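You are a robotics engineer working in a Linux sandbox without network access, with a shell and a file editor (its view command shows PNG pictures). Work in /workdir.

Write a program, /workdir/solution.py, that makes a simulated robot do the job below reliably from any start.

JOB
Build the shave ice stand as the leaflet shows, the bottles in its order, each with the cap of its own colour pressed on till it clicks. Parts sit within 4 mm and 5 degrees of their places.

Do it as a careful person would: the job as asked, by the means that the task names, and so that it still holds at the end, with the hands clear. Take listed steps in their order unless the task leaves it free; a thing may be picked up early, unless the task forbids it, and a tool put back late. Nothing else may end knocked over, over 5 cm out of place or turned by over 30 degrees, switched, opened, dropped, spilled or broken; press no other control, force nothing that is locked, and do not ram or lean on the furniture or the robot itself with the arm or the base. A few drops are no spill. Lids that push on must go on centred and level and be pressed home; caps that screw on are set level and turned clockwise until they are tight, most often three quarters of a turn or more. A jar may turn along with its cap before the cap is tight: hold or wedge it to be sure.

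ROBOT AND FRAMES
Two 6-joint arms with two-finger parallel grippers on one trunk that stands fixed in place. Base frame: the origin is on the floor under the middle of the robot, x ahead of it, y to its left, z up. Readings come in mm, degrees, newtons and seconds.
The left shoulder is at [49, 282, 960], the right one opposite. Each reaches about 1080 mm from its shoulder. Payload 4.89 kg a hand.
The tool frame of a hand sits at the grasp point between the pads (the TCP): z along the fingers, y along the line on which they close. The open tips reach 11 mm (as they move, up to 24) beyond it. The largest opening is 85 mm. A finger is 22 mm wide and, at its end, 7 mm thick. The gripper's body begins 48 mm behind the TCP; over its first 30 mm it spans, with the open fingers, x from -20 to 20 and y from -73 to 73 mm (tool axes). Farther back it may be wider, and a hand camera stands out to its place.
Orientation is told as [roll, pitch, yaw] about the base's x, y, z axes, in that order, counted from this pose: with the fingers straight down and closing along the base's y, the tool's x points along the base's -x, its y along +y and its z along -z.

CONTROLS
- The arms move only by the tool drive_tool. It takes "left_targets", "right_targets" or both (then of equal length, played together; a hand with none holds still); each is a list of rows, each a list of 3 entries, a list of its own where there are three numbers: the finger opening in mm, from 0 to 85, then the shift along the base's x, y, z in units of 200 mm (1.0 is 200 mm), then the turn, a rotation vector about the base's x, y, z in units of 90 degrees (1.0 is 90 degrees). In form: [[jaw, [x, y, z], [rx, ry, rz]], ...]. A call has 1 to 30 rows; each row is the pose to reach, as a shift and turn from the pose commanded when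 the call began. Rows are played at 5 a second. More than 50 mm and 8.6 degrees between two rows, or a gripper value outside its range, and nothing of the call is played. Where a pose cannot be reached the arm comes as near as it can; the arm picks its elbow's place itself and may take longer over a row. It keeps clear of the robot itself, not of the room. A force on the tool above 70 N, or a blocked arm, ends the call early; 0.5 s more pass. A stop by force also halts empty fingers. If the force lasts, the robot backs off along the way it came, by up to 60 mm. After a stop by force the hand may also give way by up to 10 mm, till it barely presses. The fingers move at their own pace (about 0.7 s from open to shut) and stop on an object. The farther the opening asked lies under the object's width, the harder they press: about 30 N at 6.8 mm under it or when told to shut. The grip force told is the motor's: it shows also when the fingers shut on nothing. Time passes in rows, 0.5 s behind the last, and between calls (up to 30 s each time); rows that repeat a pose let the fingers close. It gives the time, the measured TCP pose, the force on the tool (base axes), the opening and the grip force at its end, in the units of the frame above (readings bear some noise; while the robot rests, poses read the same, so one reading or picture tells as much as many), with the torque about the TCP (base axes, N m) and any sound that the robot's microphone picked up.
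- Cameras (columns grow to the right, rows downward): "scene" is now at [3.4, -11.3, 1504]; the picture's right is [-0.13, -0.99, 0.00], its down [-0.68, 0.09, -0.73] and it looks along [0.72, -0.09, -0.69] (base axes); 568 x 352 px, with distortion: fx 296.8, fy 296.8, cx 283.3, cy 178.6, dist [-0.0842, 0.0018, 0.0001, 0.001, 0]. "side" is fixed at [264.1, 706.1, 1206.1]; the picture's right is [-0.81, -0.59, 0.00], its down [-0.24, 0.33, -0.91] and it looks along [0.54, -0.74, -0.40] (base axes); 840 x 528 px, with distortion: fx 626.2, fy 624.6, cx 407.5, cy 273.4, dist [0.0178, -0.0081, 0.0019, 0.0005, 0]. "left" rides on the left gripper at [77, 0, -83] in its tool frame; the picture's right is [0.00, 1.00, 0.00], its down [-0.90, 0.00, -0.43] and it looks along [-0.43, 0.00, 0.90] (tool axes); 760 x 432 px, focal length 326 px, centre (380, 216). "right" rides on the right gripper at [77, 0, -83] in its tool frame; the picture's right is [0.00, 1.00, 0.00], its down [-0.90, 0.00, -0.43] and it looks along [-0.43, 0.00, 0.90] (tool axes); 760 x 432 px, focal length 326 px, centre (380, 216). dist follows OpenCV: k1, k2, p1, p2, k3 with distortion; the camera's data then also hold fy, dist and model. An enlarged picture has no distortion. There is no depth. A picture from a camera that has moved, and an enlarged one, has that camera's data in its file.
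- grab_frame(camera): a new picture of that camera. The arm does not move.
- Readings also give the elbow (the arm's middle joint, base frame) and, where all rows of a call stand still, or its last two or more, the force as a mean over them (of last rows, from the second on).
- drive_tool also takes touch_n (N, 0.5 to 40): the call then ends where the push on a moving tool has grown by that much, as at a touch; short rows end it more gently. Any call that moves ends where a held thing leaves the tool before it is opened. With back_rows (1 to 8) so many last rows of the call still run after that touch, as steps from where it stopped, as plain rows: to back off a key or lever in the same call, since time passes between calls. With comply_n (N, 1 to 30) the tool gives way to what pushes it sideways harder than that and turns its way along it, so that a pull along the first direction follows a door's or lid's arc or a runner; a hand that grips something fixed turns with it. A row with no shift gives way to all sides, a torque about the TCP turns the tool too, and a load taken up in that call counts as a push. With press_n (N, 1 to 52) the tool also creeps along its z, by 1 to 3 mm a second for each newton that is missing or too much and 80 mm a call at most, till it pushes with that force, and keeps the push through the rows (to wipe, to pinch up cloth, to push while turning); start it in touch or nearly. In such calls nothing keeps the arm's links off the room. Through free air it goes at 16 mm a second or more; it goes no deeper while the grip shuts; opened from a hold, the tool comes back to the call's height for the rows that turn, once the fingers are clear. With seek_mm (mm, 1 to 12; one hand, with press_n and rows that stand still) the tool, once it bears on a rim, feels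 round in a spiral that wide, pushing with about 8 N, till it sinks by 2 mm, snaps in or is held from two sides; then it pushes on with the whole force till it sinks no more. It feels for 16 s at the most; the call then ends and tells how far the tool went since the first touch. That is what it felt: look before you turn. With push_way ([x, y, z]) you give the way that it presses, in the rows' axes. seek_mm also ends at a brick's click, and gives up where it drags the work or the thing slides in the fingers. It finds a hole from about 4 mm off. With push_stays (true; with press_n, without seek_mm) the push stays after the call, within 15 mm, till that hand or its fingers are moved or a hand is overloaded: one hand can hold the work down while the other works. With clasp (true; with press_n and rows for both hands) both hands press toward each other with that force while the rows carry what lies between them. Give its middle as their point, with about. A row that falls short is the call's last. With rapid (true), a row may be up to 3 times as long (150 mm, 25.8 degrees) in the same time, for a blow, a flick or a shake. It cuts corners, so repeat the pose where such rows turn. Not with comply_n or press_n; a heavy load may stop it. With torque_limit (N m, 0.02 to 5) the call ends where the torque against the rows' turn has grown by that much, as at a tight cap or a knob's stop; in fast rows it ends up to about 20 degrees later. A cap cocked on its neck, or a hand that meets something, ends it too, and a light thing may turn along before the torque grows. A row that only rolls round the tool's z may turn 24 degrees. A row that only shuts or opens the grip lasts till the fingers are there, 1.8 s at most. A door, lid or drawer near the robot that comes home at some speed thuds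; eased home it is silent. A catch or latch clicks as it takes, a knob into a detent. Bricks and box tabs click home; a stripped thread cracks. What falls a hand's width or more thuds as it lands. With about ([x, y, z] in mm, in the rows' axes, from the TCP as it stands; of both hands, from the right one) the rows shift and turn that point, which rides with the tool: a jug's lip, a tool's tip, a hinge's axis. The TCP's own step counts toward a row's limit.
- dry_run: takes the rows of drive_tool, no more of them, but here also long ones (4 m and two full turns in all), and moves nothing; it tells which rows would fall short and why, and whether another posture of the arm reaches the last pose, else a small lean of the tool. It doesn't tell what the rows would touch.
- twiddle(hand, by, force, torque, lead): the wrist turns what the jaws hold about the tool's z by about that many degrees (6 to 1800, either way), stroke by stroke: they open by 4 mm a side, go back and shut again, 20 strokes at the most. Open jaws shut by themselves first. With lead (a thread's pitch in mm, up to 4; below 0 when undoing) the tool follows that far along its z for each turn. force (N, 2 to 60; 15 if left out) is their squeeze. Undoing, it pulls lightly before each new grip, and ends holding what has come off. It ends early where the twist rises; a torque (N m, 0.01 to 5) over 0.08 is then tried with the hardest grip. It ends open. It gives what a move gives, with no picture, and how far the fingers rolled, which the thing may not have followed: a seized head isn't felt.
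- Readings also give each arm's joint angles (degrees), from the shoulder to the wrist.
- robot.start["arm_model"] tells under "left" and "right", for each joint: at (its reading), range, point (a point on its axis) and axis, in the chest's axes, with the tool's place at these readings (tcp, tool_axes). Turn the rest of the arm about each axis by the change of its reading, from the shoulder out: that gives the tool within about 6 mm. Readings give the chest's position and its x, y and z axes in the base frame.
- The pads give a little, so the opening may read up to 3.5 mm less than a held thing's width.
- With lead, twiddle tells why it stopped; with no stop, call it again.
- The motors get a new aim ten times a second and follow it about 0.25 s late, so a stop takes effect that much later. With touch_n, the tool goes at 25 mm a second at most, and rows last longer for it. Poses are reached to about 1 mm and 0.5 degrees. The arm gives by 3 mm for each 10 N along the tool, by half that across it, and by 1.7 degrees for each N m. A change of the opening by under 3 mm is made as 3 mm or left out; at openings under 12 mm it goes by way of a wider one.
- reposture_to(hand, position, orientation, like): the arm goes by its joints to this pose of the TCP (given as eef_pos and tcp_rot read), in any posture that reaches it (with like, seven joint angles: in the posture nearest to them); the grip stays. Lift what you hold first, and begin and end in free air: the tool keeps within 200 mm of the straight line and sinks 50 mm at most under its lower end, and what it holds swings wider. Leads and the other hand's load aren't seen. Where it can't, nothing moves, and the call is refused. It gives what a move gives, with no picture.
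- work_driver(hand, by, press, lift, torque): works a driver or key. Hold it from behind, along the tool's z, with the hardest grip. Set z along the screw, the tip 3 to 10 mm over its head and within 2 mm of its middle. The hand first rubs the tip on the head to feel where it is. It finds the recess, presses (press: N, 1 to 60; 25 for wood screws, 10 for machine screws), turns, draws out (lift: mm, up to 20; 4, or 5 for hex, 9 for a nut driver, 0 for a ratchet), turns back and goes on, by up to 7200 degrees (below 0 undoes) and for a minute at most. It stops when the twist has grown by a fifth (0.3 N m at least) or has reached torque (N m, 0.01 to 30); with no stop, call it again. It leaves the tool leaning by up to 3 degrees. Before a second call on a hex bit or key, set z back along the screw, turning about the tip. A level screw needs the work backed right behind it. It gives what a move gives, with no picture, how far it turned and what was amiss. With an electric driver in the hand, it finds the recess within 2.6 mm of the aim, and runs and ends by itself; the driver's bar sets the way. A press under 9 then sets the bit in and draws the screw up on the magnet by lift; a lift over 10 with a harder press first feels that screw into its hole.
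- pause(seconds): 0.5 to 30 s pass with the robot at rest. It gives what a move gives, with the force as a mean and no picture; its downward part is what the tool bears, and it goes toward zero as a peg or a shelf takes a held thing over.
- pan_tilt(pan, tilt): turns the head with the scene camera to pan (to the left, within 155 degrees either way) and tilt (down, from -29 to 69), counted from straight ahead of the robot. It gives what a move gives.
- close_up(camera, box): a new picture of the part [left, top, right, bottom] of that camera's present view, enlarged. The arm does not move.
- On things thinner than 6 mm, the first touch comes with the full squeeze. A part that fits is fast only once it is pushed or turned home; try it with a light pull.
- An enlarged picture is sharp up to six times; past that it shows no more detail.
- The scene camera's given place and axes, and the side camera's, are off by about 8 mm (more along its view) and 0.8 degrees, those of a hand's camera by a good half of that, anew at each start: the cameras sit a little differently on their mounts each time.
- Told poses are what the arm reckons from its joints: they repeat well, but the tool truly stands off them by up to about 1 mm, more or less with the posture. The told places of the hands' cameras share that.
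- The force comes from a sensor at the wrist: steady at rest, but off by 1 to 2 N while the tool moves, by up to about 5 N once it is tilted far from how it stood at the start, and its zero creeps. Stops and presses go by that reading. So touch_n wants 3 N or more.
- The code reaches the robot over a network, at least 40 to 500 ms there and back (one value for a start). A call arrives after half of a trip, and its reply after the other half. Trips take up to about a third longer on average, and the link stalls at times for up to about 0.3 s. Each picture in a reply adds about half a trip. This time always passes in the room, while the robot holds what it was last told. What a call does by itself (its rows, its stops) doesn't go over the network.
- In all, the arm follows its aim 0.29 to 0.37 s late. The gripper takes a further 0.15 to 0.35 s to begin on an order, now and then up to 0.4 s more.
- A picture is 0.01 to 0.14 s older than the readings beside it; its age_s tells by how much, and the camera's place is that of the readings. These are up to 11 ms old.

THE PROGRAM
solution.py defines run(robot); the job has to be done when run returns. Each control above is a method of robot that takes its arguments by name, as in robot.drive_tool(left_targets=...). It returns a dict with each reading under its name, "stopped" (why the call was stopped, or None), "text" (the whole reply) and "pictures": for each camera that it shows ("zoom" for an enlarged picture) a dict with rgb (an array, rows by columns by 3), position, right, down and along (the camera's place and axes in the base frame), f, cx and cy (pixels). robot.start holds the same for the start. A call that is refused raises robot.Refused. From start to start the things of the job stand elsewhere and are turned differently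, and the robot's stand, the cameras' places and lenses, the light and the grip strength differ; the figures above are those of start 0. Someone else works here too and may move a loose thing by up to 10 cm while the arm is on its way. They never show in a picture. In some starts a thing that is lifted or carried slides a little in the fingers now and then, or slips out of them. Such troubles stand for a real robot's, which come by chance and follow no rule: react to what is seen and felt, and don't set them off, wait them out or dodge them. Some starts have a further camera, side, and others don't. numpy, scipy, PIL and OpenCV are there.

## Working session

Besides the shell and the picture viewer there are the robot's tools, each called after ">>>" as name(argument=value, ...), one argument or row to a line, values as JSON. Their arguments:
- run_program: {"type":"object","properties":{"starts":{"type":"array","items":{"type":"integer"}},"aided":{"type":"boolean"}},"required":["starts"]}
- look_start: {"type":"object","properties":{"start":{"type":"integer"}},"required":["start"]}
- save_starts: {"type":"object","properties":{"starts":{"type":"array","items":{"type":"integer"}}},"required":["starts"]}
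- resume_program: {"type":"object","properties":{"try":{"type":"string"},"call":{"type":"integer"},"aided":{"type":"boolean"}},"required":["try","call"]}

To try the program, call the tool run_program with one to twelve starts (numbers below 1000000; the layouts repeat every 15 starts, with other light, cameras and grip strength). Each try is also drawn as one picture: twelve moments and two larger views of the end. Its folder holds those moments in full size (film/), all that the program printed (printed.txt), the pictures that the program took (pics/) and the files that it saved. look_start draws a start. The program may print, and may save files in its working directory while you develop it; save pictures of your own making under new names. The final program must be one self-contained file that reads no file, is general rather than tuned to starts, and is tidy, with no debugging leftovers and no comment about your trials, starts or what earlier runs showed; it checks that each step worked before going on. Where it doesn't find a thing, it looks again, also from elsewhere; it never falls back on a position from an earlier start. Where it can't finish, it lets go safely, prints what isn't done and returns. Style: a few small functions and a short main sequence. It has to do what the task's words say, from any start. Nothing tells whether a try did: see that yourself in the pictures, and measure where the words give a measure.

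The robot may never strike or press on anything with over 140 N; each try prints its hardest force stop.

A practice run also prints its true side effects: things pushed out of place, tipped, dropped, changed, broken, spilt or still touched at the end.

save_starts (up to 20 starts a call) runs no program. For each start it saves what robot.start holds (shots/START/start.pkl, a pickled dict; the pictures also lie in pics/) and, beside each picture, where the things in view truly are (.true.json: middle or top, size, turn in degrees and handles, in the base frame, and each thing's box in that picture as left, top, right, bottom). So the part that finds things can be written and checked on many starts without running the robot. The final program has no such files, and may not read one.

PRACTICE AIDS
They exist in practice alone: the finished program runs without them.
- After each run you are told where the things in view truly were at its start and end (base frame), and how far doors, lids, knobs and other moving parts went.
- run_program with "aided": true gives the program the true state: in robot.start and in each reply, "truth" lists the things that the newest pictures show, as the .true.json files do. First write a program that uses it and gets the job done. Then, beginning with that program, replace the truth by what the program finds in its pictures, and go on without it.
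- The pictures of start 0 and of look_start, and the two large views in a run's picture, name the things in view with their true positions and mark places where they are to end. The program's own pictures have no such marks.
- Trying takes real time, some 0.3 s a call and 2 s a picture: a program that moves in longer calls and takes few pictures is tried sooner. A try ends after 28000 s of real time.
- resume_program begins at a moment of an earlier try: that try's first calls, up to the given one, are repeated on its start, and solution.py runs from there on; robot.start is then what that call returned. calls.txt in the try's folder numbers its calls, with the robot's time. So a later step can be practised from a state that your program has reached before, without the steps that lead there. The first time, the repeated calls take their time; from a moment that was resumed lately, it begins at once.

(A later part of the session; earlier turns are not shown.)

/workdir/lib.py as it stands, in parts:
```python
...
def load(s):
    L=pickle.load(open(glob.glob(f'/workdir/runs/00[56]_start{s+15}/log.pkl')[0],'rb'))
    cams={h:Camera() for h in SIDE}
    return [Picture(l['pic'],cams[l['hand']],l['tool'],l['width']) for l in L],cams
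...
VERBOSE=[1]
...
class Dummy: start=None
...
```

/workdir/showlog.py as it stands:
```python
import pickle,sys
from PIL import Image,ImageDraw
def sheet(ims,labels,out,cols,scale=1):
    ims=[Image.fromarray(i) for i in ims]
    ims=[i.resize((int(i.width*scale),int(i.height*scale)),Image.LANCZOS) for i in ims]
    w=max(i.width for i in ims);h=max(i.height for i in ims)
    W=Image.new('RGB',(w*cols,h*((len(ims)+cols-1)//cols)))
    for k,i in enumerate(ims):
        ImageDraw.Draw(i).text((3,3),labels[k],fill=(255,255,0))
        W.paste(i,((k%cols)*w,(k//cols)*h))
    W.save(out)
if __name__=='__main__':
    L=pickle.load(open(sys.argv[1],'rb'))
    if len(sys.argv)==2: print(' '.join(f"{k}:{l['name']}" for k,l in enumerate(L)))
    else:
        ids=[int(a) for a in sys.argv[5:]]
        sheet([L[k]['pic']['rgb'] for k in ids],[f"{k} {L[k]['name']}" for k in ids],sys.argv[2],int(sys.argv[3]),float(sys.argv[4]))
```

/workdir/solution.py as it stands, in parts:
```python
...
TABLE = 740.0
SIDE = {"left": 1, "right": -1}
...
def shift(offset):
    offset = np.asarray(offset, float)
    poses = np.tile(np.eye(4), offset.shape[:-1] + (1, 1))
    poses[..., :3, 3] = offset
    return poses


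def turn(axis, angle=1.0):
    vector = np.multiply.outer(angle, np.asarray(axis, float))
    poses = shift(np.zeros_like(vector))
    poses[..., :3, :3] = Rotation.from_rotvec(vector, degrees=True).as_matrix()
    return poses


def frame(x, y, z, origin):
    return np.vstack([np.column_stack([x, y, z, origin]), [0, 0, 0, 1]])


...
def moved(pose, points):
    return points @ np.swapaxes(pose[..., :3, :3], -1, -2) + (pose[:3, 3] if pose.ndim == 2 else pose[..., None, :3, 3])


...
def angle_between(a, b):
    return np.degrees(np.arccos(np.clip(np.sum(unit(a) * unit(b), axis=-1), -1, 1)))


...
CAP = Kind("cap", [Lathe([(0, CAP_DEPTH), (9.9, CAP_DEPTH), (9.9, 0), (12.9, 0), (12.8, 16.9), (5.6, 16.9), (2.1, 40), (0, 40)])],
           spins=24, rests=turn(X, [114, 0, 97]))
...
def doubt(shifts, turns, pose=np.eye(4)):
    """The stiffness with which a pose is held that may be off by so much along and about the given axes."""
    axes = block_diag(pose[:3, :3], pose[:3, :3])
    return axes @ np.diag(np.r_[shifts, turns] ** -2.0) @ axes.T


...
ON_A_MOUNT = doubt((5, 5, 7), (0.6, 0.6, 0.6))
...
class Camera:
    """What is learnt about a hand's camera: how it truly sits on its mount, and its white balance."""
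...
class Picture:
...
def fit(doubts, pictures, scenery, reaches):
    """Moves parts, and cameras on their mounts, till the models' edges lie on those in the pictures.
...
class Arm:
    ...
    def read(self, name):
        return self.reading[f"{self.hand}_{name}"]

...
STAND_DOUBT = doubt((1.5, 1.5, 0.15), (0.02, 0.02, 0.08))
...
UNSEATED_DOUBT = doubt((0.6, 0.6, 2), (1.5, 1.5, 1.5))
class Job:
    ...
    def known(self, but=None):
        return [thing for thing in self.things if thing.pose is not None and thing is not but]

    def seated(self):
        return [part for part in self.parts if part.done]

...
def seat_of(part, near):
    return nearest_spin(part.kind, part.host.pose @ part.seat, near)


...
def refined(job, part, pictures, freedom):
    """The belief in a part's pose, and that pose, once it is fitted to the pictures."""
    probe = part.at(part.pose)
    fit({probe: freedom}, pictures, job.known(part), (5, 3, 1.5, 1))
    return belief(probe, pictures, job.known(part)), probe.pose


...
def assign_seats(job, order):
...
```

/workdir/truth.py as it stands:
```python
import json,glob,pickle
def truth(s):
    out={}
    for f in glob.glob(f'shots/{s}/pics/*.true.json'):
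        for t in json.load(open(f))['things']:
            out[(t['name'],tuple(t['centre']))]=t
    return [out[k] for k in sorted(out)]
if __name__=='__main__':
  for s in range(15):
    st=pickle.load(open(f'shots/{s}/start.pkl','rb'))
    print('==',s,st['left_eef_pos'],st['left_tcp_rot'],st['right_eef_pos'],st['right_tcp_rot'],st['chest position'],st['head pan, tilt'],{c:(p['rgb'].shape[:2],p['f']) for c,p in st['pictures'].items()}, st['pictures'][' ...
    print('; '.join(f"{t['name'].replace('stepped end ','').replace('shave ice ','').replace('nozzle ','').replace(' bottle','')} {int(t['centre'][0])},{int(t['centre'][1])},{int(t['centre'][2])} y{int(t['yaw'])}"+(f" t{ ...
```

View /workdir/v/a.png

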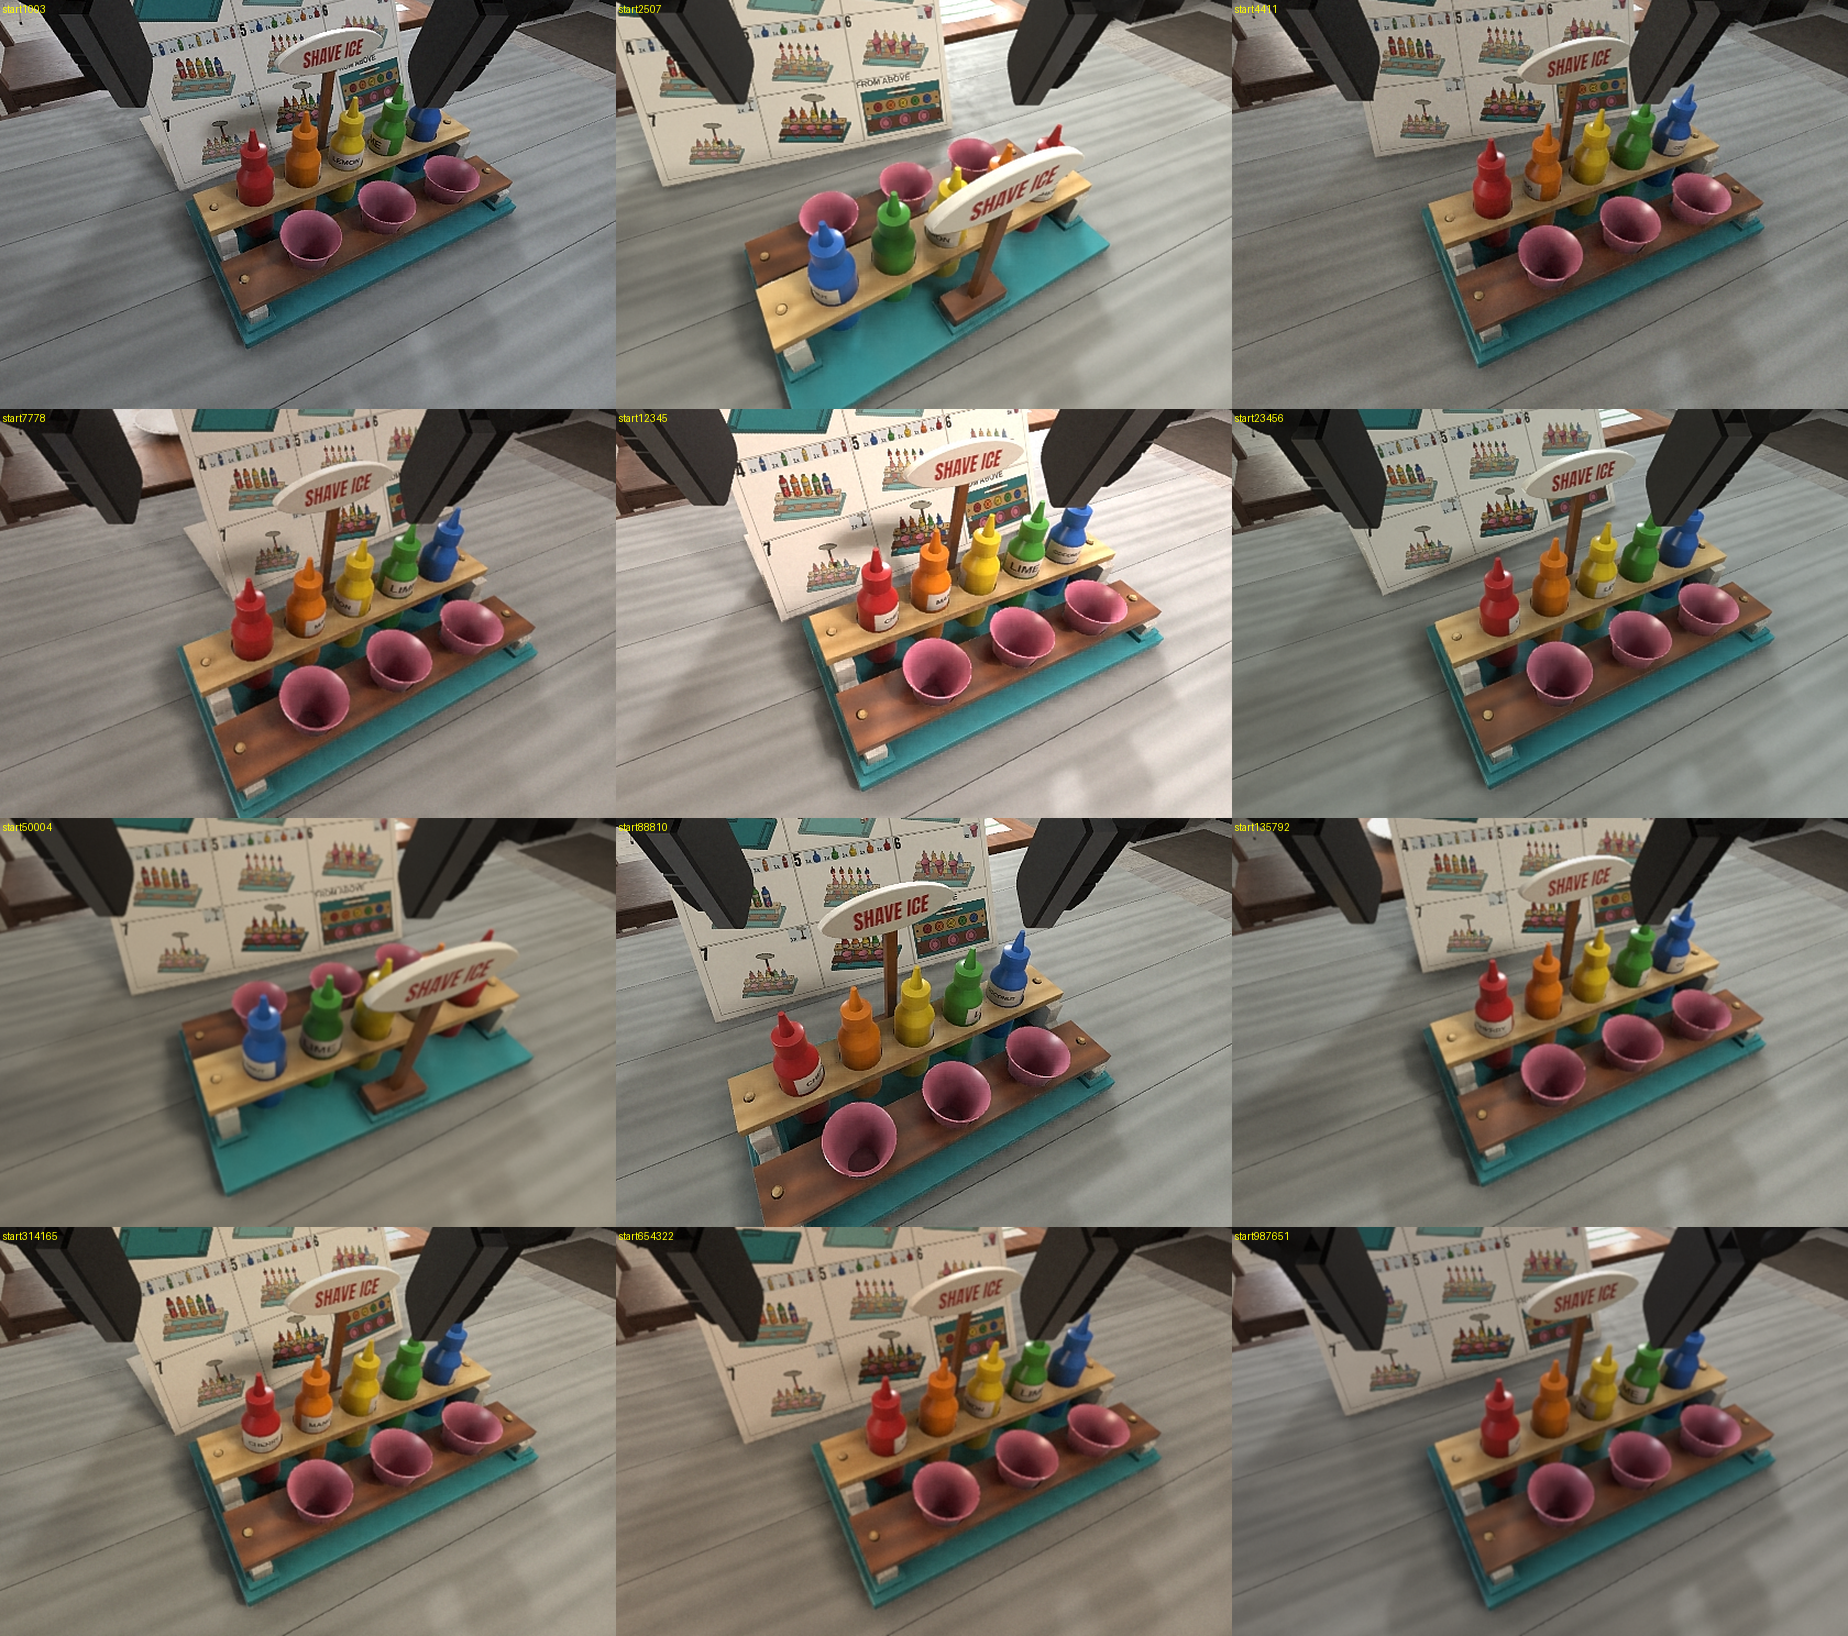

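View /workdir/runs/028_start88810/film.png

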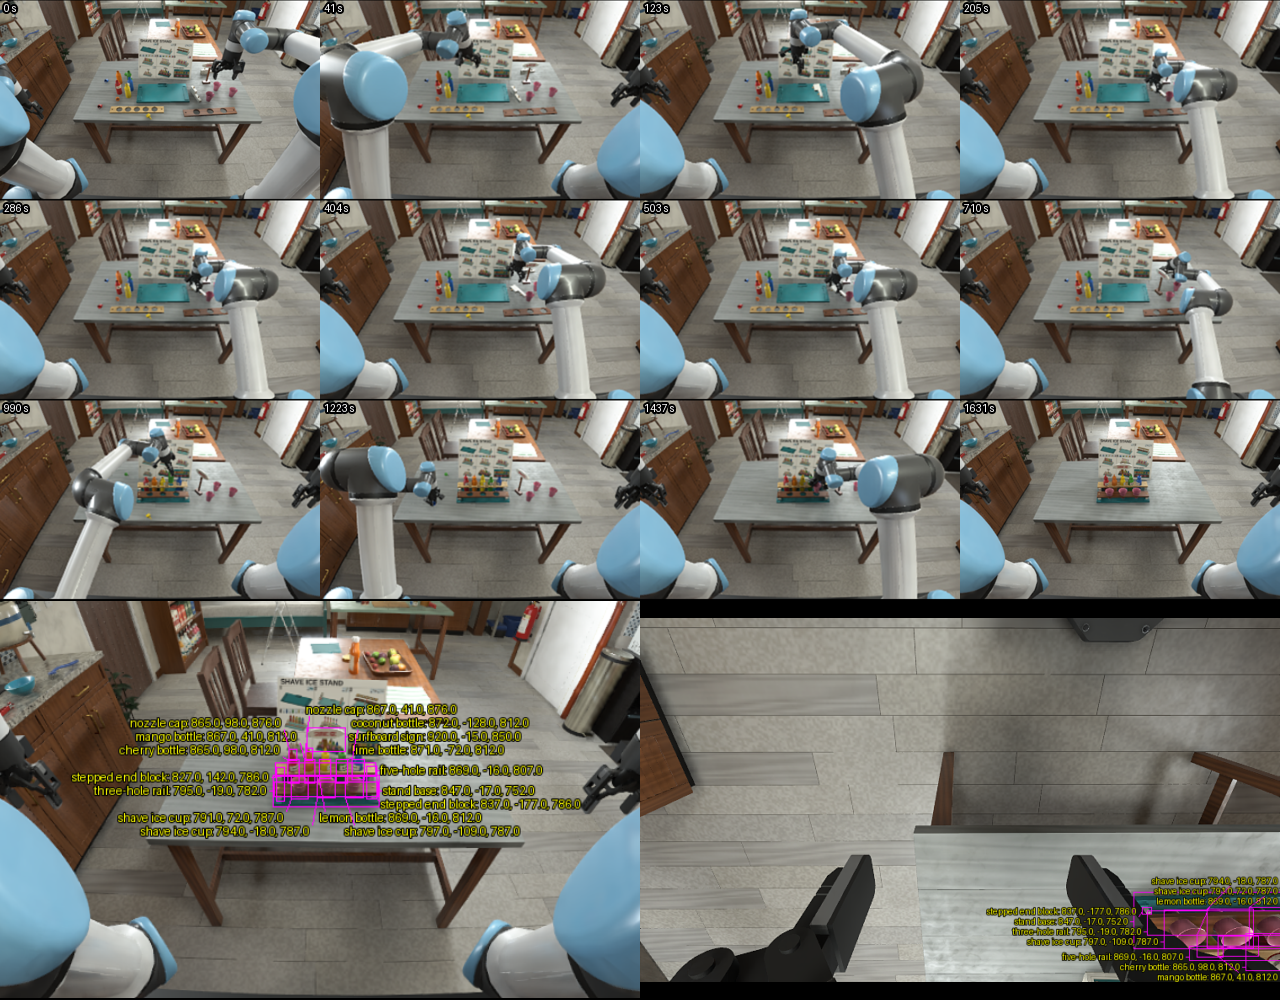

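```bash
cd /workdir && cat > t32.py <<'E'
from lib import *
import re
VERBOSE[0]=0
B={1003:(891,-101,-88),2507:(852,-35,94),4411:(865,-100,-90),7778:(844,-82,-88),12345:(865,-100,-90),23456:(865,-100,-90),50004:(862,-89,88),88810:(847,-17,-88),135792:(865,-100,-90),314165:(865,-100,-90),654322:(856,-103,-90),987651:(860,-101,-90)}
files=lambda s:sorted((f for f in glob.glob(f'runs/028_start{s}/pics/*.png') if '/000_' not in f),key=lambda x:int(os.path.basename(x).split('_')[0]))
MOUNT=frame([0,1,0],[-.903,0,-.43],[-.43,0,.903],[77,0,-83])
for s,(x,y,a) in B.items():
    job=Job(Dummy());assign_seats(job,range(5));job.base.pose=shift([x,y,TABLE])@turn(Z,a)
    for p in job.parts:p.pose,p.done=p.host.pose@p.seat,True
    cams={h:Camera() for h in SIDE};pics=[]
    for f in files(s)[-10:]:
        d=json.load(open(f[:-3]+'json'));d['rgb']=np.array(Image.open(f).convert('RGB'))
        pics.append(Picture(d,cams['left' if 'left' in f else 'right'],frame(d['right'],d['down'],d['along'],d['position'])@inv(MOUNT),85))
    fit({job.base:STAND_DOUBT,**dict.fromkeys(job.seated(),doubt((.6,.6,.05),(.05,.05,.05))),**{c:ON_A_MOUNT for c in cams.values()}},pics,job.known(),(12,8,5,3,2,1.5,1))
    out=[]
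    for c in job.caps:
        sure,pose=refined(job,c,pics,UNSEATED_DOUBT);o=moved(pose,CAP.middle)-moved(seat_of(c,pose),CAP.middle)
        out.append(f'{c.colour[:3]} {sure:.2f} xy{norm(o[:2]):.1f} z{o[2]:+.1f} {angle_between(pose[:3,2],Z):.1f}d')
    print(s,' | '.join(out),flush=True)
calls=''.join(l.split()[3][0] for l in open('runs/028_start7778/calls.txt'))
tours=[calls[:m.start()].count('g') for m in re.finditer('(dg){5}',calls)];print(tours,calls.count('g'))
fs=files(7778);k=tours[4]
sheet([np.array(Image.open(fs[i]).convert('RGB'))[::-1,::-1].copy() for i in (tours[3]+3,k-3,k-2,k-1,k+3,k+8)],[str(i) for i in (tours[3]+3,k-3,k-2,k-1,k+3,k+8)],'v/a.png',3,.75)
E
export OMP_NUM_THREADS=1 OPENBLAS_NUM_THREADS=1; python t32.py; cmp solution.py runs/028_start1003/solution.py && echo same
```

```text
1003 red 0.86 xy0.5 z-0.4 0.1d | ora 0.83 xy0.4 z-0.5 0.3d | yel 0.89 xy0.1 z-0.3 0.1d | gre 0.82 xy0.4 z-0.5 0.1d | blu 0.81 xy0.3 z-0.4 0.3d
2507 red 0.84 xy0.3 z-0.5 0.4d | ora 0.88 xy0.2 z-0.3 0.2d | yel 0.82 xy0.1 z-0.1 0.4d | gre 0.85 xy0.2 z-0.4 0.3d | blu 0.87 xy0.2 z-0.4 0.2d
4411 red 0.87 xy0.3 z-0.5 0.3d | ora 0.86 xy0.1 z-0.5 0.3d | yel 0.89 xy0.4 z-0.4 0.2d | gre 0.85 xy0.3 z-0.4 0.2d | blu 0.88 xy0.5 z-0.2 0.3d
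7778 red 0.85 xy0.4 z-0.6 0.4d | ora 0.85 xy0.3 z-0.6 0.2d | yel 0.89 xy0.3 z-0.4 0.3d | gre 0.83 xy0.4 z-0.4 0.1d | blu 0.83 xy0.4 z-0.4 0.3d
12345 red 0.87 xy0.4 z-0.6 0.4d | ora 0.86 xy0.5 z-0.5 0.3d | yel 0.88 xy0.4 z-0.4 0.4d | gre 0.84 xy0.5 z-0.3 0.1d | blu 0.83 xy0.3 z-0.3 0.2d
23456 red 0.87 xy0.2 z-0.6 0.2d | ora 0.86 xy0.3 z-0.6 0.2d | yel 0.91 xy0.2 z-0.4 0.2d | gre 0.85 xy0.6 z-0.4 0.2d | blu 0.88 xy0.3 z-0.2 0.2d
50004 red 0.87 xy0.3 z-0.5 0.3d | ora 0.87 xy0.2 z-0.1 0.4d | yel 0.83 xy0.6 z-0.1 0.6d | gre 0.83 xy0.8 z-0.3 0.6d | blu 0.81 xy0.4 z-0.6 0.7d
88810 red 0.87 xy0.4 z-0.4 0.2d | ora 0.87 xy0.3 z-0.4 0.2d | yel 0.87 xy0.2 z-0.5 0.1d | gre 0.86 xy0.5 z-0.4 0.4d | blu 0.81 xy0.3 z-0.5 0.2d
135792 red 0.84 xy0.1 z-0.3 0.1d | ora 0.88 xy0.4 z-0.4 0.2d | yel 0.89 xy0.5 z-0.4 0.1d | gre 0.84 xy0.6 z-0.5 0.2d | blu 0.86 xy0.4 z-0.4 0.3d
314165 red 0.86 xy0.2 z-0.5 0.1d | ora 0.87 xy0.3 z-0.5 0.1d | yel 0.87 xy0.3 z-0.3 0.1d | gre 0.80 xy0.5 z-0.4 0.1d | blu 0.81 xy0.3 z-0.5 0.5d
654322 red 0.83 xy0.2 z-0.8 0.2d | ora 0.80 xy0.0 z-0.6 0.1d | yel 0.83 xy0.2 z-0.4 0.4d | gre 0.83 xy0.5 z-0.3 0.3d | blu 0.83 xy0.2 z-0.5 0.2d
987651 red 0.86 xy0.3 z-0.4 0.4d | ora 0.85 xy0.2 z-0.7 0.7d | yel 0.88 xy0.3 z-0.7 0.4d | gre 0.80 xy0.1 z-0.6 0.2d | blu 0.86 xy0.1 z-0.4 0.1d
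[0, 5, 29, 34, 80, 85, 94, 99] 104
same
```

View /workdir/v/a.png

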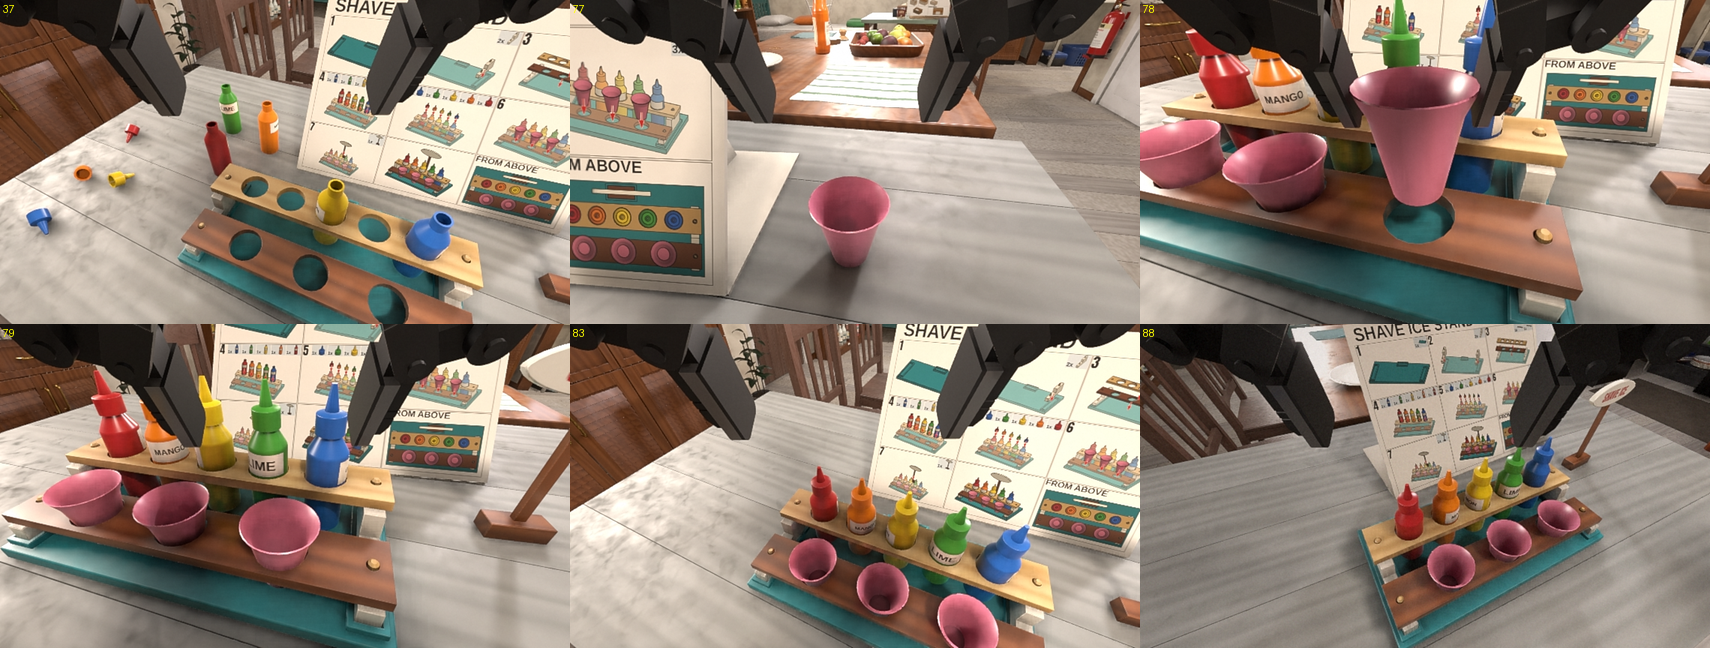

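```bash
cd /workdir && wc -l solution.py && python3 -c "import ast;ast.parse(open('solution.py').read());print('parses')" && ls -d runs/028_* | head -20 && for d in runs/028_*; do [ -f $d/solution.py ] && cmp solution.py $d/solution.py && echo "same as $d"; done; grep -nE "open\(|imwrite|\.save\(|pickle|truth|np\.load|imread" solution.py; for d in runs/028_*; do echo "== $d"; tail -n 8 $d/printed.txt; done
```

```text
1739 solution.py
parses
runs/028_start1003
runs/028_start12345
runs/028_start135792
runs/028_start23456
runs/028_start2507
runs/028_start314165
runs/028_start4411
runs/028_start50004
runs/028_start654322
runs/028_start7778
runs/028_start88810
runs/028_start987651
same as runs/028_start1003
same as runs/028_start12345
same as runs/028_start135792
same as runs/028_start23456
same as runs/028_start2507
same as runs/028_start314165
same as runs/028_start4411
same as runs/028_start50004
same as runs/028_start654322
same as runs/028_start7778
same as runs/028_start88810
same as runs/028_start987651
== runs/028_start1003
The stand is built.
== runs/028_start12345
The stand is built.
== runs/028_start135792
The stand is built.
== runs/028_start23456
white end block: it slipped out of the fingers
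white end block: it slipped out of the fingers
pink cup: it has slid too far in the fingers
The stand is built.
== runs/028_start2507
The stand is built.
== runs/028_start314165
brown three-hole rail: it slipped out of the fingers
brown three-hole rail: the grip missed
green cap: it slipped out of the fingers
pink cup: it slipped out of the fingers
The stand is built.
== runs/028_start4411
The stand is built.
== runs/028_start50004
The stand is built.
== runs/028_start654322
The stand is built.
== runs/028_start7778
red bottle: it slipped out of the fingers
The stand is built.
== runs/028_start88810
white end block: it slipped out of the fingers
white end block: it slipped out of the fingers
The stand is built.
== runs/028_start987651
The stand is built.
```

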